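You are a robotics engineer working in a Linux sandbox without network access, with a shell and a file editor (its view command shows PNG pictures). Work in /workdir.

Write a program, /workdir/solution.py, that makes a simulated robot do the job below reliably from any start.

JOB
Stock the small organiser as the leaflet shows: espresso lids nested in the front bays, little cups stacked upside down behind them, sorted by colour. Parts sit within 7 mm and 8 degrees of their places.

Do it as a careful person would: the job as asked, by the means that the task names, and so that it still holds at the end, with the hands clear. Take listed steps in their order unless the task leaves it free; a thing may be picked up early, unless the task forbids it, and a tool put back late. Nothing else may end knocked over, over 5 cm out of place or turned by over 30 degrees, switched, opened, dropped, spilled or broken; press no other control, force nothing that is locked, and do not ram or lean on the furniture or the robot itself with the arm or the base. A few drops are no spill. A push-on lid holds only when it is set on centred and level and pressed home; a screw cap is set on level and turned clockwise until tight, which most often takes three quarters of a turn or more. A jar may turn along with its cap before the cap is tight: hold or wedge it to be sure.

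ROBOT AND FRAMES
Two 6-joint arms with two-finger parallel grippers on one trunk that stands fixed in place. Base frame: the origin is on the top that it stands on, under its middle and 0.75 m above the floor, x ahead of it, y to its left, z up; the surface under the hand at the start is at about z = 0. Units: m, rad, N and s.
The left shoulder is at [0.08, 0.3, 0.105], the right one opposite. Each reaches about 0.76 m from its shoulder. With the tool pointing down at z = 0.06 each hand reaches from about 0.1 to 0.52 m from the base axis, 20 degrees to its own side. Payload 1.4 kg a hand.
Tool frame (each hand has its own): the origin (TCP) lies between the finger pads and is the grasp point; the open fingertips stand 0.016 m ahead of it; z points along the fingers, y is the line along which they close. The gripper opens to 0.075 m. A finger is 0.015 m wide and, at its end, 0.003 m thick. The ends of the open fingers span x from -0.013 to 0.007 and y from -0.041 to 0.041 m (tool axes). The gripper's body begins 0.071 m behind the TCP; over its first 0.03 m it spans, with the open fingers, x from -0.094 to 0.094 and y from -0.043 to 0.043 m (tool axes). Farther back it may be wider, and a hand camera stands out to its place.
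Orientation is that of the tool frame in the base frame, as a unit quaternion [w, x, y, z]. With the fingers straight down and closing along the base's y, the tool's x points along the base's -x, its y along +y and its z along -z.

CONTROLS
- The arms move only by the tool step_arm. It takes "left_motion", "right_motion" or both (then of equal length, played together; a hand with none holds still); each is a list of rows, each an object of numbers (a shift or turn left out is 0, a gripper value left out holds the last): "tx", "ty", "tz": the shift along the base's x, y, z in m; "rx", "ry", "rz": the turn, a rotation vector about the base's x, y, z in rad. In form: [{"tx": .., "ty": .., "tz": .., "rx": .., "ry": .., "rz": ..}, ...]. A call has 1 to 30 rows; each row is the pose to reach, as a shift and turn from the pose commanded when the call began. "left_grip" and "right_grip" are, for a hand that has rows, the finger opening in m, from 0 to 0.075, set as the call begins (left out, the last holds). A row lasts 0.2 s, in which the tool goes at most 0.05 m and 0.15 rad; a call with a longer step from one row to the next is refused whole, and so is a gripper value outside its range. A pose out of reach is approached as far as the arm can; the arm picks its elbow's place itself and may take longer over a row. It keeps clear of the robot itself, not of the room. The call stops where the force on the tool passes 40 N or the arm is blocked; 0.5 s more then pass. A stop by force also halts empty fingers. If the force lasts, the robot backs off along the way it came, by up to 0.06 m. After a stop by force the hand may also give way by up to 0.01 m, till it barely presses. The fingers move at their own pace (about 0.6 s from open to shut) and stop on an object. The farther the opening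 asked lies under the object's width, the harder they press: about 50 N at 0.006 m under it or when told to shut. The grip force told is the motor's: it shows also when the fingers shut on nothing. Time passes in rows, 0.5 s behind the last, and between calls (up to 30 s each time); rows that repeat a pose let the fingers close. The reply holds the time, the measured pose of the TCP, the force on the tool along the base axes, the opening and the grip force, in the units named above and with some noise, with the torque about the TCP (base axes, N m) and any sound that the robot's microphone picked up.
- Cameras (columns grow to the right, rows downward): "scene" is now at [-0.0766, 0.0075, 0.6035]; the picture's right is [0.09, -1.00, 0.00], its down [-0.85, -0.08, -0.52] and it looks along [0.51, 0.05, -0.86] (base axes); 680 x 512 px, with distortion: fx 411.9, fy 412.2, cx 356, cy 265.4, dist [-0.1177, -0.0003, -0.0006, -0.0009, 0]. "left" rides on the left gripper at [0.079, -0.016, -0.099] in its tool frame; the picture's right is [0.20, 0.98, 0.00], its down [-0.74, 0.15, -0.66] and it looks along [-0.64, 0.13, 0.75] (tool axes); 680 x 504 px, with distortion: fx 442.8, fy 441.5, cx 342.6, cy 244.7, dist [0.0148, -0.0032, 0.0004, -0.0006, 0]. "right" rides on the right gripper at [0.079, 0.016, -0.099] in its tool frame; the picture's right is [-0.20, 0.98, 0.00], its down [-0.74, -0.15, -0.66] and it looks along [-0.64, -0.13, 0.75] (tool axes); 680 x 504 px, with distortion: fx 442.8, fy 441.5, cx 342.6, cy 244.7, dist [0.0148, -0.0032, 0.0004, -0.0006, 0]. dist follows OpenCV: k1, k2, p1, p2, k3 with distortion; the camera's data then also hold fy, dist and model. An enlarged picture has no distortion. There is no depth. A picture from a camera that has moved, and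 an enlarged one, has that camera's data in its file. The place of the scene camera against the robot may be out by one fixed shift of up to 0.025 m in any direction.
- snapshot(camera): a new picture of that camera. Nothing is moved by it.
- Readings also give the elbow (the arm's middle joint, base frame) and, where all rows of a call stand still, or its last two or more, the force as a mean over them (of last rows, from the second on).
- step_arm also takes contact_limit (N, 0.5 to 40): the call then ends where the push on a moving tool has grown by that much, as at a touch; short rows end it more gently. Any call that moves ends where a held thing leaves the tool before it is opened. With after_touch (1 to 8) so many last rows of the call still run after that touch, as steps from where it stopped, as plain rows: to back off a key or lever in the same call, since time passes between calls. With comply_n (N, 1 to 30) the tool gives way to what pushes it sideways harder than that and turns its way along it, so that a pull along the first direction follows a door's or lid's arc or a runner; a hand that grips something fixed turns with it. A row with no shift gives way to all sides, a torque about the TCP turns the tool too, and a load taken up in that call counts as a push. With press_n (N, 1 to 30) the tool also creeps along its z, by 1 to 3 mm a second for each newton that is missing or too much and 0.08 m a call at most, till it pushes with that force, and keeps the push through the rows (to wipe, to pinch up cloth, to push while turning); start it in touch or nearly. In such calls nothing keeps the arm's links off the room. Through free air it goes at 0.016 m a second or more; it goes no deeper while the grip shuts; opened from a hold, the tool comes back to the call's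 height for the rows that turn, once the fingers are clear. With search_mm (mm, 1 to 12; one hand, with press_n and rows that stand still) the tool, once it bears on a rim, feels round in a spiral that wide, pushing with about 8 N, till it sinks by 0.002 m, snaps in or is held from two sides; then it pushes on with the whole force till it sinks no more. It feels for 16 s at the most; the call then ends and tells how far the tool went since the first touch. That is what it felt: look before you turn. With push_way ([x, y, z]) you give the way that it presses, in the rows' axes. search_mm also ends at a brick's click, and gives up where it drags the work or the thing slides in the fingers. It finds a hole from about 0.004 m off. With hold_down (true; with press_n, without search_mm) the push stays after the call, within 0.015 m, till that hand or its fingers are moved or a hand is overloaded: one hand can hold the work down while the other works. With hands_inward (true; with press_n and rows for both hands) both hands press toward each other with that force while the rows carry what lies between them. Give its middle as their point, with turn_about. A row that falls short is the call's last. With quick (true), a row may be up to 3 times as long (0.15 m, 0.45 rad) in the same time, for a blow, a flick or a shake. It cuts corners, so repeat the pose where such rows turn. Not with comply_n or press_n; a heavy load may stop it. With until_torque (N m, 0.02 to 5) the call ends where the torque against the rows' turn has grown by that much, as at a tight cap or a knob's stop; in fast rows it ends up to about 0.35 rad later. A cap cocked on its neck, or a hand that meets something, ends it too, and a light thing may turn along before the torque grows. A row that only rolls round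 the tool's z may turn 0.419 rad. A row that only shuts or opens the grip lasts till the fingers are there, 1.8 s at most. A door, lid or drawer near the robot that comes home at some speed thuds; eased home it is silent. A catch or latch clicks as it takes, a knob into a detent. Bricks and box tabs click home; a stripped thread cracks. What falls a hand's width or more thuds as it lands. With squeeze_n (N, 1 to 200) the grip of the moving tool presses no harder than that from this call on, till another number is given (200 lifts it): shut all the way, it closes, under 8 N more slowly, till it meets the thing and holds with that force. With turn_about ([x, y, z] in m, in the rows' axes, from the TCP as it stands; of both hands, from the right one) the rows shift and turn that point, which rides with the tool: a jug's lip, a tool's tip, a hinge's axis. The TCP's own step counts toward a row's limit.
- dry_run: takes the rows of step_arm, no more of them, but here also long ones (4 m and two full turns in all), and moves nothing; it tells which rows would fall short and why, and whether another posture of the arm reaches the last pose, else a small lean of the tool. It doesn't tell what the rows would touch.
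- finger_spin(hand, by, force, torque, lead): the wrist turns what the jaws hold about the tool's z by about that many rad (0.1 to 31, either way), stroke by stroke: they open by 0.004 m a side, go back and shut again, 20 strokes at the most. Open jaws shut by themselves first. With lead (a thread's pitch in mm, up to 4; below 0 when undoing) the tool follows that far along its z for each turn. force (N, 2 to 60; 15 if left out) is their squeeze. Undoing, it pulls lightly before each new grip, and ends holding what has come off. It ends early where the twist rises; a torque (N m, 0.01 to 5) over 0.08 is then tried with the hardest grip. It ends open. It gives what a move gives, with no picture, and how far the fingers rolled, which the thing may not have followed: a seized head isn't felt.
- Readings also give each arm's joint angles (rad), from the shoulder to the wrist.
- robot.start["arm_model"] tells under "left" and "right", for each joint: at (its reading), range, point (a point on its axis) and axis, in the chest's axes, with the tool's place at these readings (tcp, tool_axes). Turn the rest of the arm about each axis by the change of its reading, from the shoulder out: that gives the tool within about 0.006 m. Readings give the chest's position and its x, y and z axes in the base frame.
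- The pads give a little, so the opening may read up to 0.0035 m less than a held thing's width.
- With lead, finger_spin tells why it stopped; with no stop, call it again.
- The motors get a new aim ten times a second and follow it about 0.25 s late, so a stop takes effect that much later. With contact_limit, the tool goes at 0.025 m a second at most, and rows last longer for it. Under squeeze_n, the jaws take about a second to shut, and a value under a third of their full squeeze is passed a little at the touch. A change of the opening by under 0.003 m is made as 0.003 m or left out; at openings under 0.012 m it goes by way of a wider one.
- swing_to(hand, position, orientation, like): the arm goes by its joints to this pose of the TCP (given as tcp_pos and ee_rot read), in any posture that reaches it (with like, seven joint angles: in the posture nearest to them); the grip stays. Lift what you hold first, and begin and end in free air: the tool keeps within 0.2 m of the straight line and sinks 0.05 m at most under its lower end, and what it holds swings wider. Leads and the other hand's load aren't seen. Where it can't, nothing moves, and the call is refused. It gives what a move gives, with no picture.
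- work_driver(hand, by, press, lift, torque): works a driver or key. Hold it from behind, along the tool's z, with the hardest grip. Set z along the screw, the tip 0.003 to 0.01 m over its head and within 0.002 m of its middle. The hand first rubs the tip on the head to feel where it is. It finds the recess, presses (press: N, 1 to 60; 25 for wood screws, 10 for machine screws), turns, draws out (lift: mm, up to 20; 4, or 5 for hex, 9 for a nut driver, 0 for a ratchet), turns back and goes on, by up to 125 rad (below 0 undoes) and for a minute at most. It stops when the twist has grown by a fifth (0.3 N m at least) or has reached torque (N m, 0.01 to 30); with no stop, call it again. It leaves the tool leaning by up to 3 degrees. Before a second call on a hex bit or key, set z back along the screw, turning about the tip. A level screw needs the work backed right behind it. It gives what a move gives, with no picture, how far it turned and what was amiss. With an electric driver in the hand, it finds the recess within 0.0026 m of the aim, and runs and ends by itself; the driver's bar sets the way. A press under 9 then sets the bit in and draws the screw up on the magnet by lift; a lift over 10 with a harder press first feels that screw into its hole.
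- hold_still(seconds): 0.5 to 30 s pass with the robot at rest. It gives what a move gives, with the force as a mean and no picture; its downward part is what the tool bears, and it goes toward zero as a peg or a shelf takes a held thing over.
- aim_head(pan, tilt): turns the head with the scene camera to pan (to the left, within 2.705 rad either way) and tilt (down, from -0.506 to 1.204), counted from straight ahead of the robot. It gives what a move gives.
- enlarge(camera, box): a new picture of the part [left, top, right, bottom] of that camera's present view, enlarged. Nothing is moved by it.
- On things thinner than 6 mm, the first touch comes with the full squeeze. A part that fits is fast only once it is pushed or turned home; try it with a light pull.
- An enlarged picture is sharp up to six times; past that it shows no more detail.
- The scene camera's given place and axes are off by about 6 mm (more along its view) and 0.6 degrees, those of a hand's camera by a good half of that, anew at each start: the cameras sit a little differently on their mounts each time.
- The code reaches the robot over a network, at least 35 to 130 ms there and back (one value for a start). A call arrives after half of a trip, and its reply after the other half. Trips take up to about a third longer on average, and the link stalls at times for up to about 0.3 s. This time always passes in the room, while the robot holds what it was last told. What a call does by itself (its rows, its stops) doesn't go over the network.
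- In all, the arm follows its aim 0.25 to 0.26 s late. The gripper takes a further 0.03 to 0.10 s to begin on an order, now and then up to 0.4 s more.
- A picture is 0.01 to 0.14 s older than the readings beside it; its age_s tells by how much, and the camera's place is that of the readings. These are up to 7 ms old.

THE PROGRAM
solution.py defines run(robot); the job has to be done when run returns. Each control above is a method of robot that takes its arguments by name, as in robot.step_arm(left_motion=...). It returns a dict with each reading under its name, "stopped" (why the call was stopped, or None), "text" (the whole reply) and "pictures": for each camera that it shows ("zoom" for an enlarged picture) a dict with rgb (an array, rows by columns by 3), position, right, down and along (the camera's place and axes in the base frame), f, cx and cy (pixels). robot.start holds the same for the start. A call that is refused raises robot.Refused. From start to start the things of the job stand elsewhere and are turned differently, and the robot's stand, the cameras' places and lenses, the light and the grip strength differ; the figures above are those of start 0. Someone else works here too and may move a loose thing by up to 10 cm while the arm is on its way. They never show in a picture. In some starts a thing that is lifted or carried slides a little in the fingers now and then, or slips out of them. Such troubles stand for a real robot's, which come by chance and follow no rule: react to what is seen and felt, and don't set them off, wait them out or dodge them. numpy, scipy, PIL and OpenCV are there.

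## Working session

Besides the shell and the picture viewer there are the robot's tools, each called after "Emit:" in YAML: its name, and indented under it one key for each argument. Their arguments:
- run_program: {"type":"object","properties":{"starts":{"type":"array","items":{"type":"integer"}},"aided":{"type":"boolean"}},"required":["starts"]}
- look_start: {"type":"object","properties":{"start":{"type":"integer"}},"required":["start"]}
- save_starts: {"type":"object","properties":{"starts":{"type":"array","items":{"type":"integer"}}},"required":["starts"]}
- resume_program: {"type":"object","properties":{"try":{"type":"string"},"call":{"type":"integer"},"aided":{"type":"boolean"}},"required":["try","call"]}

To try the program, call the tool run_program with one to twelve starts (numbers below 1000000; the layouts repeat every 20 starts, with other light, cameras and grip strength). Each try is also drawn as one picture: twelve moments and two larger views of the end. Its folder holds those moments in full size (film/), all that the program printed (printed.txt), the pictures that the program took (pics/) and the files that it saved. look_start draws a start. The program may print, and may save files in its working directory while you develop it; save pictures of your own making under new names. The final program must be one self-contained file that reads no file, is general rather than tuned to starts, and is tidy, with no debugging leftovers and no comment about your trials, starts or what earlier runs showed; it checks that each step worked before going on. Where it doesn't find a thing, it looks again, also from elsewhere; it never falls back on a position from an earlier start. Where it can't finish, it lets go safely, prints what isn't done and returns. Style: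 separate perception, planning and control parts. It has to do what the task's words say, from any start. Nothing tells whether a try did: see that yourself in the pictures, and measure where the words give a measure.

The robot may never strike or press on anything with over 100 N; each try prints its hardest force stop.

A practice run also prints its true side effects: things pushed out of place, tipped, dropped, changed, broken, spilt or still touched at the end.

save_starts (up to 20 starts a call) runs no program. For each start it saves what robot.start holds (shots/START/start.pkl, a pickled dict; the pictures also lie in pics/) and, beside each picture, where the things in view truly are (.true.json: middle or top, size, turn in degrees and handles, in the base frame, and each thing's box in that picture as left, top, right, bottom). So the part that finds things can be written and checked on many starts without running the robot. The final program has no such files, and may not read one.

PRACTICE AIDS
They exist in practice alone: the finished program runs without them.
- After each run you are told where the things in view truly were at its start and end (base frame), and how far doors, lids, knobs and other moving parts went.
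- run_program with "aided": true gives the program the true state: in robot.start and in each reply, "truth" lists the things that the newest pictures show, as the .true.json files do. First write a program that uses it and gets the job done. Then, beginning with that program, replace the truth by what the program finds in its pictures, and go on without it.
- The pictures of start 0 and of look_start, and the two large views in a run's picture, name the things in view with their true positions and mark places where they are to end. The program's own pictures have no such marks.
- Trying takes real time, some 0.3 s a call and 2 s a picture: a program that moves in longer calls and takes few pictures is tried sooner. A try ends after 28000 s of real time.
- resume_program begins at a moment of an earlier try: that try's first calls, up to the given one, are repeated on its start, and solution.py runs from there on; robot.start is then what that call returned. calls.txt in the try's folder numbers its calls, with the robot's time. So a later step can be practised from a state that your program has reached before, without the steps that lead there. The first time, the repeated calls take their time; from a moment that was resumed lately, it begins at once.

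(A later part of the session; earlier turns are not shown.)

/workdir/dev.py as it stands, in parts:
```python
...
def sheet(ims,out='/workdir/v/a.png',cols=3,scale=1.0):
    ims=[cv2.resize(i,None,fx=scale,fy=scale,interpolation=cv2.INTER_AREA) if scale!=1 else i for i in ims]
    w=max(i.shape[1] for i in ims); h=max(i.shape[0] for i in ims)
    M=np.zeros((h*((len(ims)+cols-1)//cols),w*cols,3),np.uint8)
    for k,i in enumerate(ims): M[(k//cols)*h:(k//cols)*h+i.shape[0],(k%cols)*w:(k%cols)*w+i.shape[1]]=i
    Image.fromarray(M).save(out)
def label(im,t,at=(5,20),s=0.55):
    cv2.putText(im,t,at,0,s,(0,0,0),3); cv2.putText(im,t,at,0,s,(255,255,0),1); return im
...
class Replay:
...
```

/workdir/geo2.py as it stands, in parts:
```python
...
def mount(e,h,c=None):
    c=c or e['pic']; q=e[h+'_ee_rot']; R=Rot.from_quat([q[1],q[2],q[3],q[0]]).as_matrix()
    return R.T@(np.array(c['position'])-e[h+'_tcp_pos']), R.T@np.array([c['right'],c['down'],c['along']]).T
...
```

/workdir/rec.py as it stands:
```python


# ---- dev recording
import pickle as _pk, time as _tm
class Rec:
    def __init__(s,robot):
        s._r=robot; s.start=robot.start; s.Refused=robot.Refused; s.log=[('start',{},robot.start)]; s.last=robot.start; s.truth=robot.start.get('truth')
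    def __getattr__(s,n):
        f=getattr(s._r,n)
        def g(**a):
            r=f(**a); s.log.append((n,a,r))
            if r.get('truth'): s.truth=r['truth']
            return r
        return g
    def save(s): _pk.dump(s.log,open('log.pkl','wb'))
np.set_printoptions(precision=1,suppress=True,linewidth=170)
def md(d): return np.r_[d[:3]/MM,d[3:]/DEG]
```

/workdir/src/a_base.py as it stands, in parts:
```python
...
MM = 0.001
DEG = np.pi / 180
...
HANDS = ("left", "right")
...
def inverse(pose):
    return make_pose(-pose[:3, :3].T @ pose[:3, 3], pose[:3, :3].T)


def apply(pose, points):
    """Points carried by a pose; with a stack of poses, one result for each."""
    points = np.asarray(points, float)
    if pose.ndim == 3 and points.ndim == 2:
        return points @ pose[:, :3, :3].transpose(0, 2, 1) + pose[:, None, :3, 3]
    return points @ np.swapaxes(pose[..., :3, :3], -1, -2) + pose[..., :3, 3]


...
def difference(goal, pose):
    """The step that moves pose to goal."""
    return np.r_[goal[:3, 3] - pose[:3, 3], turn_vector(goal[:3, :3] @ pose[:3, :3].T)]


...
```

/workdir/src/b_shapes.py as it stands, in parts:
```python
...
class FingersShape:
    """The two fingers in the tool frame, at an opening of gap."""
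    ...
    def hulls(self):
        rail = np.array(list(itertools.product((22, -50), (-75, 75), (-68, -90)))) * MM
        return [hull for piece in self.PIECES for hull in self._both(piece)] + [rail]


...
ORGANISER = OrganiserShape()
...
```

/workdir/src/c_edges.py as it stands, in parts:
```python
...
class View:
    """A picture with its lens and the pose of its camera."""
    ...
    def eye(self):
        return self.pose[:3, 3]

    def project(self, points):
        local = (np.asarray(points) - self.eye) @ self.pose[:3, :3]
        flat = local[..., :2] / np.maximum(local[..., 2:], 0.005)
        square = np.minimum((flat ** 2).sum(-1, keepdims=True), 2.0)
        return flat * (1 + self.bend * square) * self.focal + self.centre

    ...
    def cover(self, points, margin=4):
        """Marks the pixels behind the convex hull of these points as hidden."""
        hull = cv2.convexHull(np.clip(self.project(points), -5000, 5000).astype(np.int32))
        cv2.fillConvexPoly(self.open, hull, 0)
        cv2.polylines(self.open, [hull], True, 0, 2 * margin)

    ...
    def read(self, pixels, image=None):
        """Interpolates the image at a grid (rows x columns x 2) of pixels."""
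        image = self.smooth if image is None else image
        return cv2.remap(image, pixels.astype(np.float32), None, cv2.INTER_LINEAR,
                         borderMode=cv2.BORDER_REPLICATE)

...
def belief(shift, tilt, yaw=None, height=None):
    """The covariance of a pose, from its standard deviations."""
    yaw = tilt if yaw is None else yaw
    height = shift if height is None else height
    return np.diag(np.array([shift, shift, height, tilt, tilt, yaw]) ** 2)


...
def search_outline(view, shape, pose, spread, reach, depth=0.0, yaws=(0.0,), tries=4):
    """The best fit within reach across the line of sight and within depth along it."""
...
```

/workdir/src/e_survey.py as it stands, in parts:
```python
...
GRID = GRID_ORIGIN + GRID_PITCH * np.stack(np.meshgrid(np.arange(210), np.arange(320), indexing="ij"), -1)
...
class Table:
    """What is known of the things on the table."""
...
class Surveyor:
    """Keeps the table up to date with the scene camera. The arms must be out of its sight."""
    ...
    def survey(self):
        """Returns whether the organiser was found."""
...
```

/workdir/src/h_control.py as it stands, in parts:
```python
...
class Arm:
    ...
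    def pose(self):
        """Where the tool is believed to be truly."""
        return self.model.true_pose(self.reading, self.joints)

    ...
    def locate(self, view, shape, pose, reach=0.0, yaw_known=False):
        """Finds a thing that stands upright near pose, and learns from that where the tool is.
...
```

Emit:
run_program:
  starts: [1,2,4,6,12,13,23,29]
  aided: true

```text
start 1: the program ran to its end; ended at 39 s after 21 calls; force stops 0; side effects: none; picture: runs/008_start1/film.png
truly, at the start (base frame, m): small organiser middle [0.282, 0.025, 0.033], turned -90.0 degrees; little paper cup middle [0.397, -0.138, 0.031], turned -115.0 degrees; little paper cup middle [0.387, 0.283, 0.031], turned -45.0 degrees; little paper cup middle [0.392, 0.187, 0.031], turned -65.0 degrees; little paper cup middle [0.391, -0.23, 0.031], turned 4.0 degrees; espresso lid middle [0.177, -0.14, 0.008], turned -70.0 degrees; espresso lid middle [0.282, -0.23, 0.008], turned 33.0 degrees; espresso lid middle [0.289, 0.283, 0.008], turned 116.0 degrees; espresso lid middle [0.187, 0.189, 0.008], turned -164.0 degrees; espresso lid middle [0.295, 0.189, 0.008], turned -130.0 degrees; espresso lid middle [0.176, 0.293, 0.008], turned -56.0 degrees; espresso lid middle [0.299, -0.138, 0.008], turned 36.0 degrees; paper cup middle [0.34, -0.42, 0.065], turned -70.0 degrees; paper cup middle [0.476, 0.387, 0.157], turned 157.0 degrees; paper cup middle [0.476, 0.387, 0.173], turned 112.0 degrees; cup lid middle [0.296, 0.387, 0.041], turned 120.0 degrees
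truly, at the end (base frame, m): small organiser middle [0.282, 0.025, 0.033], turned -90.0 degrees; little paper cup middle [0.397, -0.138, 0.031], turned -115.0 degrees; little paper cup middle [0.387, 0.283, 0.031], turned -45.0 degrees; little paper cup middle [0.392, 0.187, 0.031], turned -65.0 degrees; little paper cup middle [0.391, -0.23, 0.031], turned 4.0 degrees; espresso lid middle [0.177, -0.14, 0.008], turned -70.0 degrees; espresso lid middle [0.282, -0.23, 0.008], turned 33.0 degrees; espresso lid middle [0.289, 0.283, 0.008], turned 116.0 degrees; espresso lid middle [0.187, 0.189, 0.008], turned -164.0 degrees; espresso lid middle [0.295, 0.189, 0.008], turned -130.0 degrees; espresso lid middle [0.176, 0.293, 0.008], turned -56.0 degrees; espresso lid middle [0.299, -0.138, 0.008], turned 36.0 degrees; teaspoon middle [0.105, -0.5, 0.007], turned -82.0 degrees; mug middle [0.185, -0.595, 0.048], turned -110.0 degrees; cup lid middle [0.215, -0.45, 0.009], turned -60.0 degrees; sponge middle [-0.015, -0.47, 0.016]
True 0.8407966250402603 [278.2  16.4  -0. ] 0.5249846549663563 0.0015490991094199158 [-0.4  0.  -0. ]
brown cup at (0.389, -0.238) True -174.9999793042844
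black lid at (0.281, -0.239) True 31.0000056970123
white cup at (0.396, -0.146) True -114.0000593402776
white lid at (0.297, -0.146) True 36.00002366140099
black lid at (0.175, -0.150) True -70.00006426000333
black lid at (0.182, 0.179) True -161.99994727947123
black lid at (0.283, 0.274) True -244.00000183628805
white lid at (0.170, 0.283) True -56.00025034000156
white lid at (0.289, 0.180) True -130.00000598785735
white cup at (0.382, 0.276) True -45.0005142946719
brown cup at (0.387, 0.179) True -64.99995814974035

start 2: the program ran to its end; ended at 39 s after 21 calls; force stops 0; side effects: none; picture: runs/008_start2/film.png
truly, at the start (base frame, m): small organiser middle [0.332, -0.075, 0.033], turned -90.0 degrees; little paper cup middle [0.45, -0.237, 0.031], turned -112.0 degrees; little paper cup middle [0.437, 0.183, 0.031], turned -45.0 degrees; little paper cup middle [0.442, 0.087, 0.031], turned -65.0 degrees; little paper cup middle [0.451, -0.358, 0.031], turned -2.0 degrees; espresso lid middle [0.24, -0.245, 0.008], turned -48.0 degrees; espresso lid middle [0.334, -0.325, 0.008], turned 16.0 degrees; espresso lid middle [0.339, 0.183, 0.008], turned 116.0 degrees; espresso lid middle [0.247, 0.09, 0.008], turned -161.0 degrees; espresso lid middle [0.345, 0.089, 0.008], turned -130.0 degrees; espresso lid middle [0.222, 0.199, 0.008], turned -29.0 degrees; espresso lid middle [0.349, -0.238, 0.008], turned 36.0 degrees; cup lid middle [0.346, 0.287, 0.041], turned 120.0 degrees; cup lid middle [0.346, 0.287, 0.035], turned 30.0 degrees; paper cup middle [0.526, 0.287, 0.157], turned 157.0 degrees; paper cup middle [0.526, 0.287, 0.173], turned 112.0 degrees
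truly, at the end (base frame, m): small organiser middle [0.332, -0.075, 0.033], turned -90.0 degrees; little paper cup middle [0.45, -0.237, 0.031], turned -112.0 degrees; little paper cup middle [0.437, 0.183, 0.031], turned -45.0 degrees; little paper cup middle [0.442, 0.087, 0.031], turned -65.0 degrees; little paper cup middle [0.451, -0.358, 0.031], turned -2.0 degrees; espresso lid middle [0.24, -0.245, 0.008], turned -48.0 degrees; espresso lid middle [0.334, -0.325, 0.008], turned 16.0 degrees; espresso lid middle [0.339, 0.183, 0.008], turned 116.0 degrees; espresso lid middle [0.247, 0.09, 0.008], turned -161.0 degrees; espresso lid middle [0.345, 0.089, 0.008], turned -130.0 degrees; espresso lid middle [0.222, 0.199, 0.008], turned -29.0 degrees; espresso lid middle [0.349, -0.238, 0.008], turned 36.0 degrees; sponge middle [0.035, -0.57, 0.016]; cup lid middle [0.265, -0.425, 0.009], turned 10.0 degrees; cup lid middle [0.265, -0.55, 0.009], turned -60.0 degrees; teaspoon middle [0.155, -0.6, 0.007], turned -82.0 degrees
True 0.8991536103019786 [330.1 -76.    0. ] -0.38471606767574046 -0.004787016381005871 [-0.  -0.1  0.1]
black lid at (0.331, -0.326) True 14.0000211126994
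brown cup at (0.447, -0.359) True -1.9999714246039701
white cup at (0.449, -0.240) True -114.00000641343762
brown cup at (0.441, 0.085) True -65.99993757552048
white cup at (0.438, 0.182) True -45.00026083383915
black lid at (0.339, 0.182) True -242.00000234927137
white lid at (0.344, 0.088) True -129.99998971136526
black lid at (0.237, -0.245) True -48.99999033493165
white lid at (0.346, -0.239) True 36.000005438867106
black lid at (0.246, 0.089) True -159.99997495984337
white lid at (0.221, 0.198) True -27.999972333925996

start 4: the program ran to its end; ended at 40 s after 22 calls; force stops 0; side effects: none; picture: runs/008_start4/film.png
truly, at the start (base frame, m): small organiser middle [0.358, -0.075, 0.033], turned -91.0 degrees; little paper cup middle [0.447, -0.238, 0.031], turned -115.0 degrees; little paper cup middle [0.437, 0.183, 0.031], turned -45.0 degrees; little paper cup middle [0.442, 0.087, 0.031], turned -65.0 degrees; little paper cup middle [0.432, -0.364, 0.031], turned 21.0 degrees; espresso lid middle [0.237, -0.27, 0.008], turned -42.0 degrees; espresso lid middle [0.332, -0.33, 0.008], turned 33.0 degrees; espresso lid middle [0.339, 0.183, 0.008], turned 116.0 degrees; espresso lid middle [0.247, 0.09, 0.008], turned -161.0 degrees; espresso lid middle [0.345, 0.089, 0.008], turned -130.0 degrees; espresso lid middle [0.233, 0.186, 0.008], turned -42.0 degrees; espresso lid middle [0.349, -0.238, 0.008], turned 36.0 degrees; cup lid middle [0.346, 0.287, 0.041], turned 120.0 degrees; cup lid middle [0.346, 0.287, 0.035], turned 30.0 degrees; cup lid middle [0.346, 0.287, 0.029], turned -60.0 degrees; paper cup middle [0.526, 0.287, 0.157], turned 157.0 degrees
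truly, at the end (base frame, m): small organiser middle [0.358, -0.075, 0.033], turned -91.0 degrees; little paper cup middle [0.447, -0.238, 0.031], turned -115.0 degrees; little paper cup middle [0.437, 0.183, 0.031], turned -45.0 degrees; little paper cup middle [0.442, 0.087, 0.031], turned -65.0 degrees; little paper cup middle [0.432, -0.364, 0.031], turned 21.0 degrees; espresso lid middle [0.237, -0.27, 0.008], turned -42.0 degrees; espresso lid middle [0.332, -0.33, 0.008], turned 33.0 degrees; espresso lid middle [0.339, 0.183, 0.008], turned 116.0 degrees; espresso lid middle [0.247, 0.09, 0.008], turned -161.0 degrees; espresso lid middle [0.345, 0.089, 0.008], turned -130.0 degrees; espresso lid middle [0.233, 0.186, 0.008], turned -42.0 degrees; espresso lid middle [0.349, -0.238, 0.008], turned 36.0 degrees; sponge middle [0.035, -0.57, 0.016]; cup lid middle [0.265, -0.425, 0.009], turned 10.0 degrees; teaspoon middle [0.155, -0.6, 0.007], turned -82.0 degrees; cup lid middle [0.265, -0.55, 0.009], turned -60.0 degrees
True 0.8385946080644062 [364.1 -88.6   0. ] -0.799173405406573 -0.013717118126472472 [ 0.5 -0.1  0.1]
brown cup at (0.440, -0.377) True -158.99990411932515
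black lid at (0.340, -0.343) True 31.00002496700391
white cup at (0.455, -0.251) True -115.00006393222208
black lid at (0.244, -0.283) True -41.99997282292412
white lid at (0.356, -0.251) True 35.99999953553825
white cup at (0.443, 0.171) True -44.00013181374235
brown cup at (0.447, 0.074) True -64.99994809117725
black lid at (0.343, 0.169) True -243.00004239357318
white lid at (0.349, 0.075) True -129.9999753346375
black lid at (0.252, 0.075) True -158.99995508326649
white lid at (0.236, 0.170) True -40.999988598832495

start 6: the program ran to its end; ended at 38 s after 21 calls; force stops 0; side effects: none; picture: runs/008_start6/film.png
truly, at the start (base frame, m): small organiser middle [0.282, -0.075, 0.033], turned -90.0 degrees; little paper cup middle [0.397, -0.238, 0.031], turned -115.0 degrees; little paper cup middle [0.387, 0.183, 0.031], turned -45.0 degrees; little paper cup middle [0.392, 0.087, 0.031], turned -65.0 degrees; little paper cup middle [0.436, -0.346, 0.031], turned 5.0 degrees; espresso lid middle [0.174, -0.273, 0.008], turned -44.0 degrees; espresso lid middle [0.335, -0.345, 0.008], turned 27.0 degrees; espresso lid middle [0.289, 0.183, 0.008], turned 116.0 degrees; espresso lid middle [0.197, 0.09, 0.008], turned -161.0 degrees; espresso lid middle [0.295, 0.089, 0.008], turned -130.0 degrees; espresso lid middle [0.193, 0.191, 0.008], turned -49.0 degrees; espresso lid middle [0.299, -0.238, 0.008], turned 36.0 degrees; cup lid middle [0.296, 0.287, 0.041], turned 120.0 degrees; cup lid middle [0.296, 0.287, 0.035], turned 30.0 degrees; cup lid middle [0.296, 0.287, 0.029], turned -60.0 degrees; cup organiser middle [0.385, 0.358, 0.068], turned -90.0 degrees
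truly, at the end (base frame, m): small organiser middle [0.282, -0.075, 0.033], turned -90.0 degrees; little paper cup middle [0.4, -0.269, 0.031], turned -115.0 degrees; little paper cup middle [0.387, 0.183, 0.031], turned -45.0 degrees; little paper cup middle [0.392, 0.087, 0.031], turned -65.0 degrees; little paper cup middle [0.436, -0.346, 0.031], turned 5.0 degrees; espresso lid middle [0.174, -0.273, 0.008], turned -44.0 degrees; espresso lid middle [0.335, -0.345, 0.008], turned 27.0 degrees; espresso lid middle [0.289, 0.183, 0.008], turned 116.0 degrees; espresso lid middle [0.197, 0.09, 0.008], turned -161.0 degrees; espresso lid middle [0.295, 0.089, 0.008], turned -130.0 degrees; espresso lid middle [0.193, 0.191, 0.008], turned -49.0 degrees; espresso lid middle [0.299, -0.238, 0.008], turned 36.0 degrees; cup lid middle [0.215, -0.425, 0.009], turned 10.0 degrees; cup lid middle [0.215, -0.55, 0.009], turned -60.0 degrees; teaspoon middle [0.105, -0.6, 0.007], turned -82.0 degrees; sponge middle [-0.015, -0.57, 0.016]
True 0.8206309643168649 [294.1 -50.6   0. ] 0.23688773520875028 -0.002375516728517768 [ 0.4  0.1 -0.1]
black lid at (0.208, 0.114) True -158.99998033067243
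black lid at (0.300, 0.207) True -243.0000147476877
white lid at (0.306, 0.113) True -129.99998766158652
white lid at (0.204, 0.215) True -49.00006024061144
black lid at (0.187, -0.249) True -44.999959888141845
white lid at (0.312, -0.213) True 34.99999849194168
black lid at (0.349, -0.320) True 25.000047919018584
brown cup at (0.449, -0.322) True -174.0000142720615
white cup at (0.412, -0.243) True -116.99942157732102
white cup at (0.399, 0.208) True -45.00084643745676
brown cup at (0.404, 0.112) True -66.00002391322477

start 12: the program ran to its end; ended at 39 s after 21 calls; force stops 0; side effects: none; picture: runs/008_start12/film.png
truly, at the start (base frame, m): small organiser middle [0.324, 0.025, 0.033], turned -89.0 degrees; little paper cup middle [0.448, -0.143, 0.031], turned -117.0 degrees; little paper cup middle [0.437, 0.283, 0.031], turned -45.0 degrees; little paper cup middle [0.442, 0.187, 0.031], turned -65.0 degrees; little paper cup middle [0.531, -0.254, 0.031], turned 141.0 degrees; espresso lid middle [0.227, -0.168, 0.008], turned -34.0 degrees; espresso lid middle [0.34, -0.23, 0.008], turned 16.0 degrees; espresso lid middle [0.339, 0.283, 0.008], turned 116.0 degrees; espresso lid middle [0.247, 0.19, 0.008], turned -161.0 degrees; espresso lid middle [0.345, 0.189, 0.008], turned -130.0 degrees; espresso lid middle [0.223, 0.297, 0.008], turned -60.0 degrees; espresso lid middle [0.34, -0.138, 0.008], turned 36.0 degrees; cup lid middle [0.346, 0.387, 0.041], turned 120.0 degrees; cup lid middle [0.346, 0.387, 0.035], turned 30.0 degrees; paper cup middle [0.39, -0.42, 0.065], turned -70.0 degrees; paper cup middle [0.526, 0.388, 0.157], turned 157.0 degrees
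truly, at the end (base frame, m): small organiser middle [0.324, 0.025, 0.033], turned -89.0 degrees; little paper cup middle [0.448, -0.143, 0.031], turned -117.0 degrees; little paper cup middle [0.437, 0.283, 0.031], turned -45.0 degrees; little paper cup middle [0.442, 0.187, 0.031], turned -65.0 degrees; little paper cup middle [0.531, -0.254, 0.031], turned 141.0 degrees; espresso lid middle [0.227, -0.168, 0.008], turned -34.0 degrees; espresso lid middle [0.34, -0.23, 0.008], turned 16.0 degrees; espresso lid middle [0.339, 0.283, 0.008], turned 116.0 degrees; espresso lid middle [0.247, 0.19, 0.008], turned -161.0 degrees; espresso lid middle [0.345, 0.189, 0.008], turned -130.0 degrees; espresso lid middle [0.223, 0.297, 0.008], turned -60.0 degrees; espresso lid middle [0.34, -0.138, 0.008], turned 36.0 degrees; teaspoon middle [0.155, -0.5, 0.007], turned -82.0 degrees; sponge middle [0.035, -0.47, 0.016]; mug middle [0.235, -0.595, 0.048], turned -110.0 degrees; cup lid middle [0.265, -0.45, 0.009], turned -60.0 degrees
True 0.8310546551174596 [304.5  34.3   0. ] 1.1384860922078173 -0.005425436841211662 [-0.   0.2 -0.2]
white cup at (0.431, -0.133) True -116.0002198188033
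brown cup at (0.513, -0.244) True -38.99999494385812
black lid at (0.322, -0.220) True 14.00001180005846
black lid at (0.209, -0.159) True -34.9999974728283
white lid at (0.322, -0.128) True 36.00000015798288
black lid at (0.227, 0.199) True -160.99999309884072
black lid at (0.318, 0.293) True -242.9999173142002
white lid at (0.202, 0.306) True -59.00034076362921
white lid at (0.324, 0.199) True -130.00001252698925
white cup at (0.418, 0.294) True -45.000699511212304
brown cup at (0.422, 0.197) True -64.99997569318698

start 13: the program ran to its end; ended at 43 s after 29 calls; force stops 0; side effects: none; picture: runs/008_start13/film.png
truly, at the start (base frame, m): small organiser middle [0.332, 0.025, 0.033], turned -90.0 degrees; little paper cup middle [0.447, -0.138, 0.031], turned -115.0 degrees; little paper cup middle [0.548, 0.281, 0.031], turned -40.0 degrees; little paper cup middle [0.442, 0.187, 0.031], turned -65.0 degrees; little paper cup middle [0.432, -0.269, 0.031], turned -4.0 degrees; espresso lid middle [0.225, -0.161, 0.008], turned -37.0 degrees; espresso lid middle [0.332, -0.23, 0.008], turned 33.0 degrees; espresso lid middle [0.339, 0.283, 0.008], turned 116.0 degrees; espresso lid middle [0.247, 0.19, 0.008], turned -161.0 degrees; espresso lid middle [0.345, 0.189, 0.008], turned -130.0 degrees; espresso lid middle [0.225, 0.291, 0.008], turned -60.0 degrees; espresso lid middle [0.349, -0.138, 0.008], turned 36.0 degrees; cup lid middle [0.346, 0.387, 0.041], turned 120.0 degrees; cup lid middle [0.346, 0.387, 0.035], turned 30.0 degrees; paper cup middle [0.39, -0.42, 0.065], turned -70.0 degrees; paper cup middle [0.526, 0.388, 0.157], turned 157.0 degrees
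truly, at the end (base frame, m): small organiser middle [0.403, 0.026, 0.033], turned -90.0 degrees; little paper cup middle [0.447, -0.138, 0.031], turned -115.0 degrees; little paper cup middle [0.548, 0.281, 0.031], turned -40.0 degrees; little paper cup middle [0.442, 0.187, 0.031], turned -65.0 degrees; little paper cup middle [0.432, -0.269, 0.031], turned -4.0 degrees; espresso lid middle [0.225, -0.161, 0.008], turned -37.0 degrees; espresso lid middle [0.332, -0.23, 0.008], turned 33.0 degrees; espresso lid middle [0.339, 0.283, 0.008], turned 116.0 degrees; espresso lid middle [0.247, 0.19, 0.008], turned -161.0 degrees; espresso lid middle [0.345, 0.189, 0.008], turned -130.0 degrees; espresso lid middle [0.225, 0.291, 0.008], turned -60.0 degrees; espresso lid middle [0.349, -0.138, 0.008], turned 36.0 degrees; teaspoon middle [0.155, -0.5, 0.007], turned -82.0 degrees; sponge middle [0.035, -0.47, 0.016]; cup lid middle [0.265, -0.45, 0.009], turned -60.0 degrees; mug middle [0.235, -0.595, 0.048], turned -110.0 degrees
True 0.8396371822857925 [334.6  37.1   0. ] -0.26682627873868725 -0.004055228516512521 [ 0.7 -0.6  0.4]
black lid at (0.333, -0.217) True 30.000019873508947
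brown cup at (0.432, -0.257) True -3.999951762233806
white cup at (0.450, -0.126) True -115.00008658871435
black lid at (0.250, 0.203) True -160.00000192730602
black lid at (0.343, 0.295) True -243.00000418298714
white lid at (0.348, 0.201) True -131.00005166235474
white lid at (0.229, 0.304) True -60.000033486463465
black lid at (0.226, -0.148) True -38.00000862126447
white lid at (0.348, -0.126) True 40.00006063811989
brown cup at (0.446, 0.199) True -65.99988884688818
white cup at (0.555, 0.294) True -39.9999692558615

start 23: the program ran to its end; ended at 39 s after 21 calls; force stops 0; side effects: none; picture: runs/008_start23/film.png
truly, at the start (base frame, m): small organiser middle [0.332, 0.025, 0.033], turned -90.0 degrees; little paper cup middle [0.447, -0.138, 0.031], turned -115.0 degrees; little paper cup middle [0.437, 0.283, 0.031], turned -45.0 degrees; little paper cup middle [0.445, 0.182, 0.031], turned -69.0 degrees; little paper cup middle [0.45, -0.261, 0.031], turned -2.0 degrees; espresso lid middle [0.223, -0.168, 0.008], turned -36.0 degrees; espresso lid middle [0.327, -0.231, 0.008], turned 26.0 degrees; espresso lid middle [0.339, 0.283, 0.008], turned 116.0 degrees; espresso lid middle [0.247, 0.19, 0.008], turned -161.0 degrees; espresso lid middle [0.345, 0.189, 0.008], turned -130.0 degrees; espresso lid middle [0.244, 0.285, 0.008], turned -47.0 degrees; espresso lid middle [0.349, -0.138, 0.008], turned 36.0 degrees; cup lid middle [0.346, 0.387, 0.041], turned 120.0 degrees; cup lid middle [0.346, 0.387, 0.035], turned 30.0 degrees; paper cup middle [0.39, -0.42, 0.065], turned -70.0 degrees; paper cup middle [0.526, 0.388, 0.157], turned 158.0 degrees
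truly, at the end (base frame, m): small organiser middle [0.332, 0.025, 0.033], turned -90.0 degrees; little paper cup middle [0.447, -0.138, 0.031], turned -115.0 degrees; little paper cup middle [0.437, 0.283, 0.031], turned -45.0 degrees; little paper cup middle [0.445, 0.182, 0.031], turned -69.0 degrees; little paper cup middle [0.45, -0.261, 0.031], turned -2.0 degrees; espresso lid middle [0.223, -0.168, 0.008], turned -36.0 degrees; espresso lid middle [0.327, -0.231, 0.008], turned 26.0 degrees; espresso lid middle [0.339, 0.283, 0.008], turned 116.0 degrees; espresso lid middle [0.247, 0.19, 0.008], turned -161.0 degrees; espresso lid middle [0.345, 0.189, 0.008], turned -130.0 degrees; espresso lid middle [0.244, 0.285, 0.008], turned -47.0 degrees; espresso lid middle [0.349, -0.138, 0.008], turned 36.0 degrees; teaspoon middle [0.155, -0.5, 0.007], turned -82.0 degrees; sponge middle [0.035, -0.47, 0.016]; cup lid middle [0.265, -0.45, 0.009], turned -60.0 degrees; mug middle [0.235, -0.595, 0.048], turned -110.0 degrees
True 0.8711125816957529 [345.5  29.3   0. ] -0.6811992083412043 -0.006887265269107434 [ 0.3 -0.2  0.2]
black lid at (0.338, -0.226) True 22.000011637377554
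brown cup at (0.460, -0.257) True -2.9999349760267506
white cup at (0.459, -0.135) True -115.00014447775312
black lid at (0.234, -0.162) True -37.000010057647486
white lid at (0.360, -0.134) True 34.00000688337697
black lid at (0.263, 0.195) True -161.99999977044226
black lid at (0.356, 0.287) True -245.99999634313926
white lid at (0.261, 0.290) True -47.99996610411523
white lid at (0.360, 0.193) True -130.99998888226963
white cup at (0.454, 0.286) True -47.99983845297491
brown cup at (0.460, 0.185) True -69.99982761926225

start 29: the program ran to its end; ended at 39 s after 21 calls; force stops 0; side effects: none; picture: runs/008_start29/film.png
truly, at the start (base frame, m): small organiser middle [0.332, -0.075, 0.033], turned -90.0 degrees; little paper cup middle [0.45, -0.239, 0.031], turned -112.0 degrees; little paper cup middle [0.437, 0.183, 0.031], turned -45.0 degrees; little paper cup middle [0.455, 0.085, 0.031], turned -70.0 degrees; little paper cup middle [0.483, -0.346, 0.031], turned 3.0 degrees; espresso lid middle [0.227, -0.276, 0.008], turned -51.0 degrees; espresso lid middle [0.349, -0.323, 0.008], turned 9.0 degrees; espresso lid middle [0.339, 0.183, 0.008], turned 116.0 degrees; espresso lid middle [0.232, 0.085, 0.008], turned -155.0 degrees; espresso lid middle [0.345, 0.089, 0.008], turned -130.0 degrees; espresso lid middle [0.232, 0.185, 0.008], turned -44.0 degrees; espresso lid middle [0.349, -0.238, 0.008], turned 36.0 degrees; cup lid middle [0.346, 0.287, 0.041], turned 120.0 degrees; cup lid middle [0.346, 0.287, 0.035], turned 30.0 degrees; cup lid middle [0.346, 0.287, 0.029], turned -60.0 degrees; paper cup middle [0.526, 0.287, 0.157], turned 157.0 degrees
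truly, at the end (base frame, m): small organiser middle [0.332, -0.075, 0.033], turned -90.0 degrees; little paper cup middle [0.45, -0.239, 0.031], turned -112.0 degrees; little paper cup middle [0.437, 0.183, 0.031], turned -45.0 degrees; little paper cup middle [0.455, 0.085, 0.031], turned -70.0 degrees; little paper cup middle [0.483, -0.346, 0.031], turned 3.0 degrees; espresso lid middle [0.227, -0.276, 0.008], turned -51.0 degrees; espresso lid middle [0.349, -0.323, 0.008], turned 9.0 degrees; espresso lid middle [0.339, 0.183, 0.008], turned 116.0 degrees; espresso lid middle [0.232, 0.085, 0.008], turned -155.0 degrees; espresso lid middle [0.345, 0.089, 0.008], turned -130.0 degrees; espresso lid middle [0.232, 0.185, 0.008], turned -44.0 degrees; espresso lid middle [0.349, -0.238, 0.008], turned 36.0 degrees; sponge middle [0.035, -0.57, 0.016]; teaspoon middle [0.155, -0.6, 0.007], turned -82.0 degrees; cup lid middle [0.265, -0.55, 0.009], turned -60.0 degrees; cup lid middle [0.265, -0.425, 0.009], turned 10.0 degrees
True 0.8628427081178693 [321.7 -71.1   0. ] 0.14621173812185317 -0.0046109399901692605 [ 0.2  0.3 -0.2]
brown cup at (0.474, -0.341) True -175.9999405100749
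black lid at (0.339, -0.318) True 9.000042591854651
white cup at (0.441, -0.235) True -112.00008300800201
black lid at (0.221, 0.088) True -155.0000191228046
black lid at (0.328, 0.187) True -242.9999528986648
white lid at (0.334, 0.093) True -130.0000614252467
white lid at (0.221, 0.189) True -43.0000161626731
black lid at (0.217, -0.272) True -49.99996794173229
white lid at (0.338, -0.234) True 39.000154373250325
white cup at (0.428, 0.188) True -44.00051580434403
brown cup at (0.445, 0.090) True -71.00000348286778
```

```bash
cd /workdir; ls -l --time-style=full-iso runs/008_*/log.pkl runs/008_*/pics/000_scene.png | awk '{print $7,$9}' | sort; cat runs/008_start13/calls.txt | tr '\n' ';'
```

```text
00:00:00.000000000 runs/008_start1/pics/000_scene.png
00:00:00.000000000 runs/008_start12/pics/000_scene.png
00:00:00.000000000 runs/008_start13/pics/000_scene.png
00:00:00.000000000 runs/008_start2/pics/000_scene.png
00:00:00.000000000 runs/008_start23/pics/000_scene.png
00:00:00.000000000 runs/008_start29/pics/000_scene.png
00:00:00.000000000 runs/008_start4/pics/000_scene.png
00:00:00.000000000 runs/008_start6/pics/000_scene.png
11:15:24.608997813 runs/008_start2/log.pkl
11:15:28.872997960 runs/008_start1/log.pkl
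11:15:57.508998946 runs/008_start12/log.pkl
11:16:05.892999235 runs/008_start4/log.pkl
11:16:36.033000274 runs/008_start6/log.pkl
11:16:39.429000391 runs/008_start23/log.pkl
11:16:48.425000701 runs/008_start29/log.pkl
11:17:11.533001498 runs/008_start13/log.pkl
1 3.7 s step_arm;2 3.8 s snapshot;3 7.5 s step_arm;4 7.5 s snapshot;5 8.7 s aim_head;6 8.8 s snapshot;7 11.5 s enlarge;8 15.1 s enlarge;9 15.6 s enlarge;10 15.9 s enlarge;11 16.2 s enlarge;12 16.5 s enlarge;13 16.8 s enlarge;14 17.1 s enlarge;15 17.3 s enlarge;16 18.8 s aim_head;17 18.8 s snapshot;18 21.0 s enlarge;19 21.2 s enlarge;20 25.3 s step_arm;21 25.4 s snapshot;22 27.4 s step_arm;23 27.5 s snapshot;24 31.9 s step_arm;25 36.4 s step_arm;26 36.4 s snapshot;27 38.5 s step_arm;28 38.5 s snapshot;29 43.0 s step_arm;
```

View /workdir/runs/008_start13/film.png

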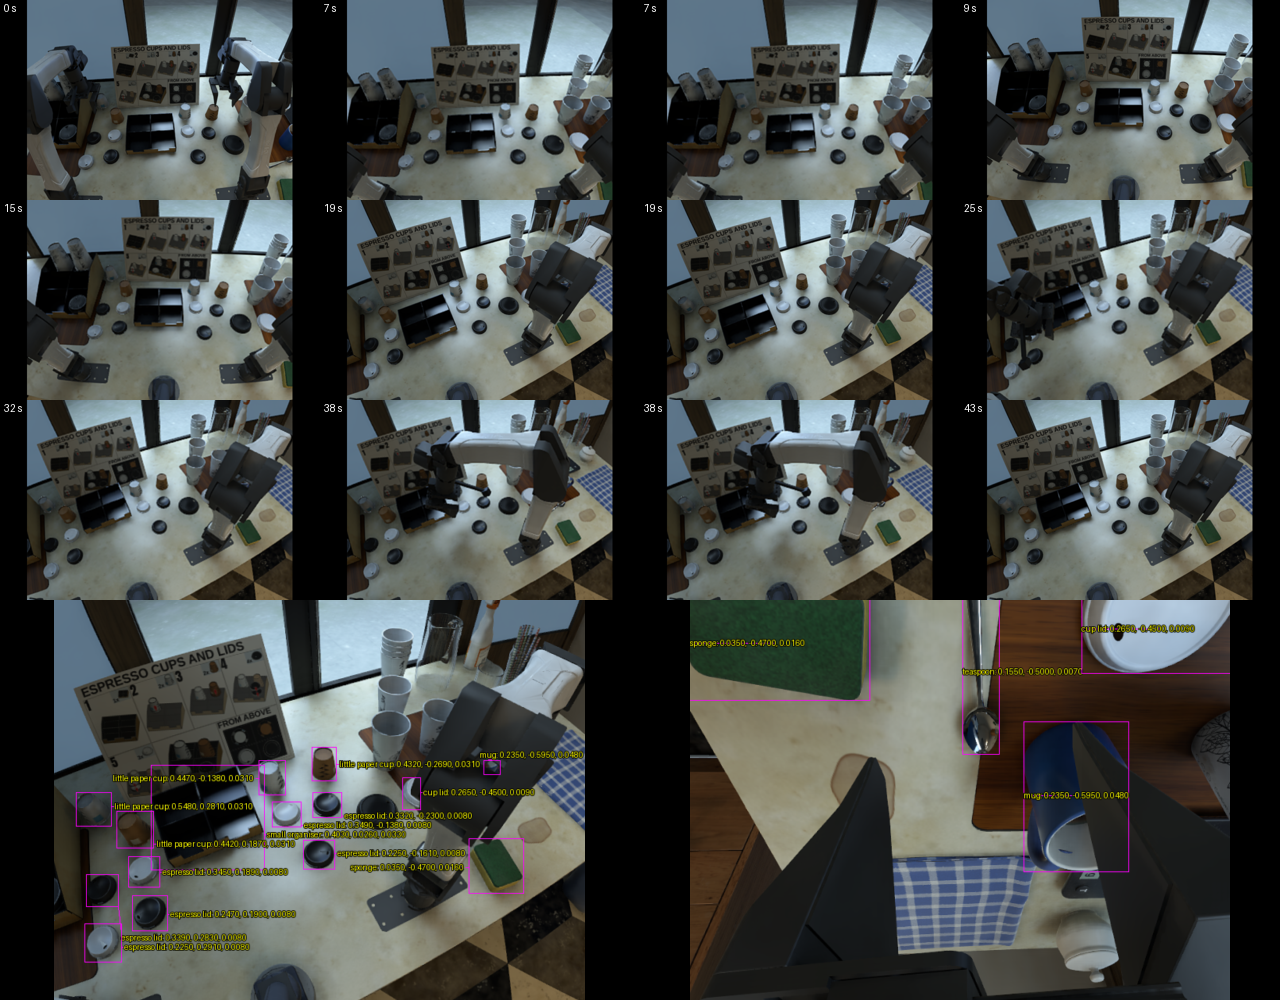

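```bash
cd /workdir && cat > t5.py <<'EOF'
from dev import *
exec(open('rec.py').read())
import time
ims=[];cl=[]
for d in sorted(glob.glob('runs/008_*')):
    r=Replay(d[5:]+'/..'+d[4:]) if 0 else Replay.__new__(Replay)
    r.rec=pickle.load(open(d+'/log.pkl','rb')); r.start=r.rec[0][2]; r.k=4
    t=Table(); s=Surveyor(r,t); s.survey()
    H=t.clutter; v=s.latest
    im=v.read(v.project(np.dstack([GRID,0*H])),v.rgb); im=255*(im/255)**.6; im[...,0]=np.maximum(im[...,0],H/0.15*255); im[H>0,2]*=0.3
    cl.append(label(cv2.resize(im.astype(np.uint8)[::-1,::-1].copy(),None,fx=1.5,fy=1.5),d[8:]))
    print(d)
    for h in HANDS:
        a=Arm(r,h); m0=a.mount.copy(); out=[]; shots=[(r.start,r.start['pictures'][h])]
        for n,args,rep in r.rec[1:]:
            if n=='step_arm': st=rep
            if n=='snapshot' and args['camera']==h: shots.append((st,rep['pictures'][h]))
        fits=[]
        for st,p in shots:
            f=search_outline(View(p,m0),FingersShape(st[h+'_finger_gap']),np.eye(4),belief(3*MM,0.3*DEG),8*MM,4*MM); fits.append(f)
            out.append('%.2f %s'%(f.support,f.pose[:3,3]/MM))
        print(' ',h,' | '.join(out))
        a.mount=inverse(max(fits,key=lambda f:f.support).pose)@m0
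        for st,p in shots[2:]:
            a.state=st; v=View(p,a.pose@a.mount)
            for hull in FingersShape(a.gap).hulls(): v.cover(apply(a.pose,hull))
            t0=time.time(); p0=a.pose; o=a.locate(v,ORGANISER,t.organiser,yaw_known=True)
            print('     %.2f %.2f'%(a.last_fit.support,a.last_fit.seen),md(difference(a.last_fit.pose,t.organiser)),None if o is None else md(difference(o,t.organiser)),'%.1fs'%(time.time()-t0))
sheet(cl,cols=3)
EOF
python3 t5.py
```

```text
runs/008_start1
  left 0.74 [-0.3 -0.4  1.8] | 0.78 [-0.2 -0.4  1.9] | 0.72 [-0.3 -0.4  2.2] | 0.72 [-0.2 -0.4  2. ]
     0.72 0.80 [  7.4 -13.1  13.3  -3.3  -2.3   0.2] [ 0.3 -0.5 -0.6 -0.1 -0.1 -0. ] 0.7s
     0.65 0.92 [-0.5  2.1 -1.8  0.5  0.4  0.2] [ 0.   0.9 -0.7  0.2  0.1  0. ] 0.2s
  right 0.86 [ 0.9  1.8 -4. ] | 0.75 [ 0.8  1.8 -3.8] | 0.77 [ 0.9  1.8 -3.6] | 0.70 [ 0.9  1.8 -3.7]
     0.78 0.79 [ 13.2 -22.7 -12.9  -3.7   3.2  -1.4] [ 1.6  0.7 -0.4 -0.1  0.2 -0. ] 0.6s
     0.70 0.87 [-3.9 -0.2 -4.7 -0.9  1.   0. ] [-1.2  0.1 -1.8 -0.3  0.3  0.1] 0.2s
runs/008_start12
  left 0.80 [ 3.4  1.1 -2. ] | 0.74 [ 3.3  1.1 -2.3] | 0.72 [ 3.3  1.1 -2. ] | 0.76 [ 3.2  1.1 -2.1]
     0.76 0.64 [ 16.4 -48.5  18.6  -3.4  -3.4  -4.4] [ 3.9 -0.6 -3.3 -0.  -0.1 -0.2] 0.6s
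     0.71 0.86 [ 5.3  0.8 -2.4 -0.2 -0.5 -0. ] [ 2.4  0.3 -1.4 -0.1 -0.2  0. ] 0.2s
  right 0.81 [-0.7 -1.1 -0. ] | 0.77 [-0.6 -1.1  0.1] | 0.80 [-0.6 -1.1  0.1] | 0.76 [-0.6 -1.1  0.1]
     0.82 0.84 [11.   2.   2.   3.6  2.  -1.7] [0.4 0.2 0.2 0.2 0.2 0. ] 0.6s
     0.74 0.92 [-0.3 -0.1  1.2  0.2  0.7 -0.2] [-0.1 -0.   0.7  0.1  0.3 -0.1] 0.3s
runs/008_start13
  left 0.82 [-3.4  3.4  1.9] | 0.83 [-3.5  3.4  1.6] | 0.69 [-3.6  3.5  2. ] | 0.73 [-3.4  3.5  2. ]
     0.36 0.86 [ -2.9 -17.  -18.9  -2.5   3.8   0.7] [ 1.2  0.3 -1.1 -0.1  0.2  0. ] 0.7s
     0.24 0.85 [-0.5 -5.6 -9.4 -2.4 -1.1 -3.1] None 0.2s
  right 0.85 [ 3.8  4.1 -1.9] | 0.78 [ 3.8  4.1 -1.8] | 0.75 [ 3.8  4.1 -1.6] | 0.78 [ 3.9  4.1 -1.7]
     0.57 0.79 [54.8 18.5 15.5  0.9 -0.7  5.5] [ 3.1 -4.3 -1.1  0.   0.3  0.5] 0.6s
     0.72 0.81 [11.7 -6.2 -5.8  0.  -1.2  0.8] [ 5.  -3.3 -3.6 -0.1 -0.4  0.4] 0.2s
runs/008_start2
  left 0.83 [ 2.1  1.9 -0.3] | 0.84 [ 2.   1.9 -0.4] | 0.75 [ 2.1  1.9 -0.2] | 0.75 [ 2.1  1.9 -0.2]
     0.82 0.81 [ 0.8 -9.6  5.  -0.6 -0.8 -2. ] [ 0.3 -0.2 -0.  -0.  -0.  -0.1] 0.7s
     0.76 0.86 [ 0.6  0.3 -0.2 -0.   0.   0.1] [ 0.3  0.1 -0.1 -0.   0.   0. ] 0.2s
  right 0.79 [-0.8 -4.   1.1] | 0.77 [-0.8 -4.   1.3] | 0.78 [-0.7 -4.   1.4] | 0.72 [-0.7 -4.   1.3]
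     0.79 0.82 [ 9.8  5.9  7.5  0.9 -1.9 -0.7] [ 0.2  0.2 -0.3  0.  -0.1 -0. ] 0.6s
     0.72 0.86 [-2.  -1.8 -2.5 -0.4  0.9 -0.2] [-0.7 -0.8 -0.9 -0.2  0.3 -0. ] 0.2s
runs/008_start23
  left 0.84 [ 2.3 -1.6  3.7] | 0.85 [ 2.2 -1.6  3.5] | 0.77 [ 2.3 -1.6  3.7] | 0.76 [ 2.2 -1.5  3.8]
     0.75 0.79 [-9.5 -8.7  4.6 -1.1 -0.7  2.2] [-0.8  0.1  0.1  0.  -0.1  0.2] 0.7s
     0.71 0.82 [-0.8  0.4  0.2 -0.3  0.1  0.3] [-0.3  0.2  0.1 -0.2  0.   0.2] 0.2s
  right 0.81 [-0.9 -2.4 -0.1] | 0.73 [-0.9 -2.4  0.2] | 0.72 [-0.9 -2.4  0.3] | 0.69 [-0.9 -2.5  0.5]
     0.72 0.74 [-16.1  17.5   9.3   3.1  -1.4   1.6] [-0.2  0.9 -0.2  0.1 -0.1  0.1] 0.6s
     0.67 0.82 [ 1.5 -0.8  1.1 -0.1 -0.5  0.1] [ 0.6 -0.4  0.4 -0.1 -0.2  0. ] 0.2s
runs/008_start29
  left 0.81 [-0.3 -2.6  3. ] | 0.80 [-0.4 -2.6  2.6] | 0.72 [-0.2 -2.6  2.9] | 0.73 [-0.3 -2.6  2.6]
     0.78 0.85 [  7.   11.8 -10.7   4.7   3.3  -7.4] [-0.4  1.1 -0.4  0.1  0.2 -0.5] 0.7s
     0.70 0.85 [-1.4  0.2 -2.6 -0.1  0.3 -0.3] [-0.6  0.1 -1.2 -0.1  0.2 -0.2] 0.3s
  right 0.86 [-3.1 -1.4  2. ] | 0.78 [-3.2 -1.5  2.1] | 0.69 [-3.3 -1.4  3. ] | 0.64 [-3.  -1.4  2.1]
     0.75 0.79 [  8.5 -15.8 -10.8  -2.    2.8   0.6] [ 0.9 -0.1 -0.1 -0.   0.2  0.1] 0.7s
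     0.71 0.84 [-2.2  0.1 -1.  -0.2  1.  -0.2] [-0.7 -0.  -0.2 -0.1  0.4 -0. ] 0.3s
runs/008_start4
  left 0.81 [ 2.1 -0.5  0.4] | 0.83 [ 2.  -0.5  0.1] | 0.69 [ 1.7 -0.6  1.5] | 0.68 [ 2.  -0.4  0.6]
     0.77 0.79 [-11.2  14.3  -3.5  -0.5   2.6  -1.6] [-0.4  0.3 -0.3 -0.1  0.1 -0.2] 0.7s
     0.68 0.78 [-0.4  2.  -0.6  0.3  0.4  0. ] [-0.1  0.9 -0.2  0.1  0.2 -0. ] 0.2s
  right 0.80 [ 3.7  2.7 -5.6] | 0.77 [ 3.6  2.7 -5.5] | 0.78 [ 3.7  2.7 -5.3] | 0.72 [ 3.7  2.7 -5.4]
     0.78 0.74 [-3.  19.5  6.   2.  -0.5 -1.4] [-0.6  0.5 -0.6  0.  -0.  -0.1] 0.7s
     0.70 0.86 [-2.3 -1.2 -1.3 -0.2  0.3 -0.1] [-1.  -0.6 -0.5 -0.   0.1 -0. ] 0.3s
runs/008_start6
  left 0.79 [-3.8 -1.1  4.4] | 0.82 [-4.  -1.1  3.8] | 0.66 [-3.9 -1.1  4.2] | 0.76 [-4.1 -1.   4.1]
     0.76 0.70 [-15.1 -36.6   7.5  -2.7   0.6   0.6] [-0.9 -1.  -1.7  0.  -0.   0.1] 0.8s
     0.71 0.79 [-0.9 -0.2 -3.9  0.1  0.3  0.4] [-0.2 -0.3 -1.6  0.   0.1  0.2] 0.2s
  right 0.64 [ 0.2 -0.7 -0.8] | 0.84 [ 0.3 -0.6 -1.1] | 0.72 [ 0.2 -0.6 -0.6] | 0.74 [ 0.2 -0.7 -0.7]
     0.75 0.76 [ -8.4 -16.3   7.7   2.4  -1.   -2.9] [ 0.3 -1.1  1.   0.2 -0.1 -0.1] 0.7s
     0.74 0.79 [ 0.2 -2.4  0.4  0.2  0.5 -0.1] [ 0.1 -1.2  0.3  0.1  0.2 -0. ] 0.3s
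```

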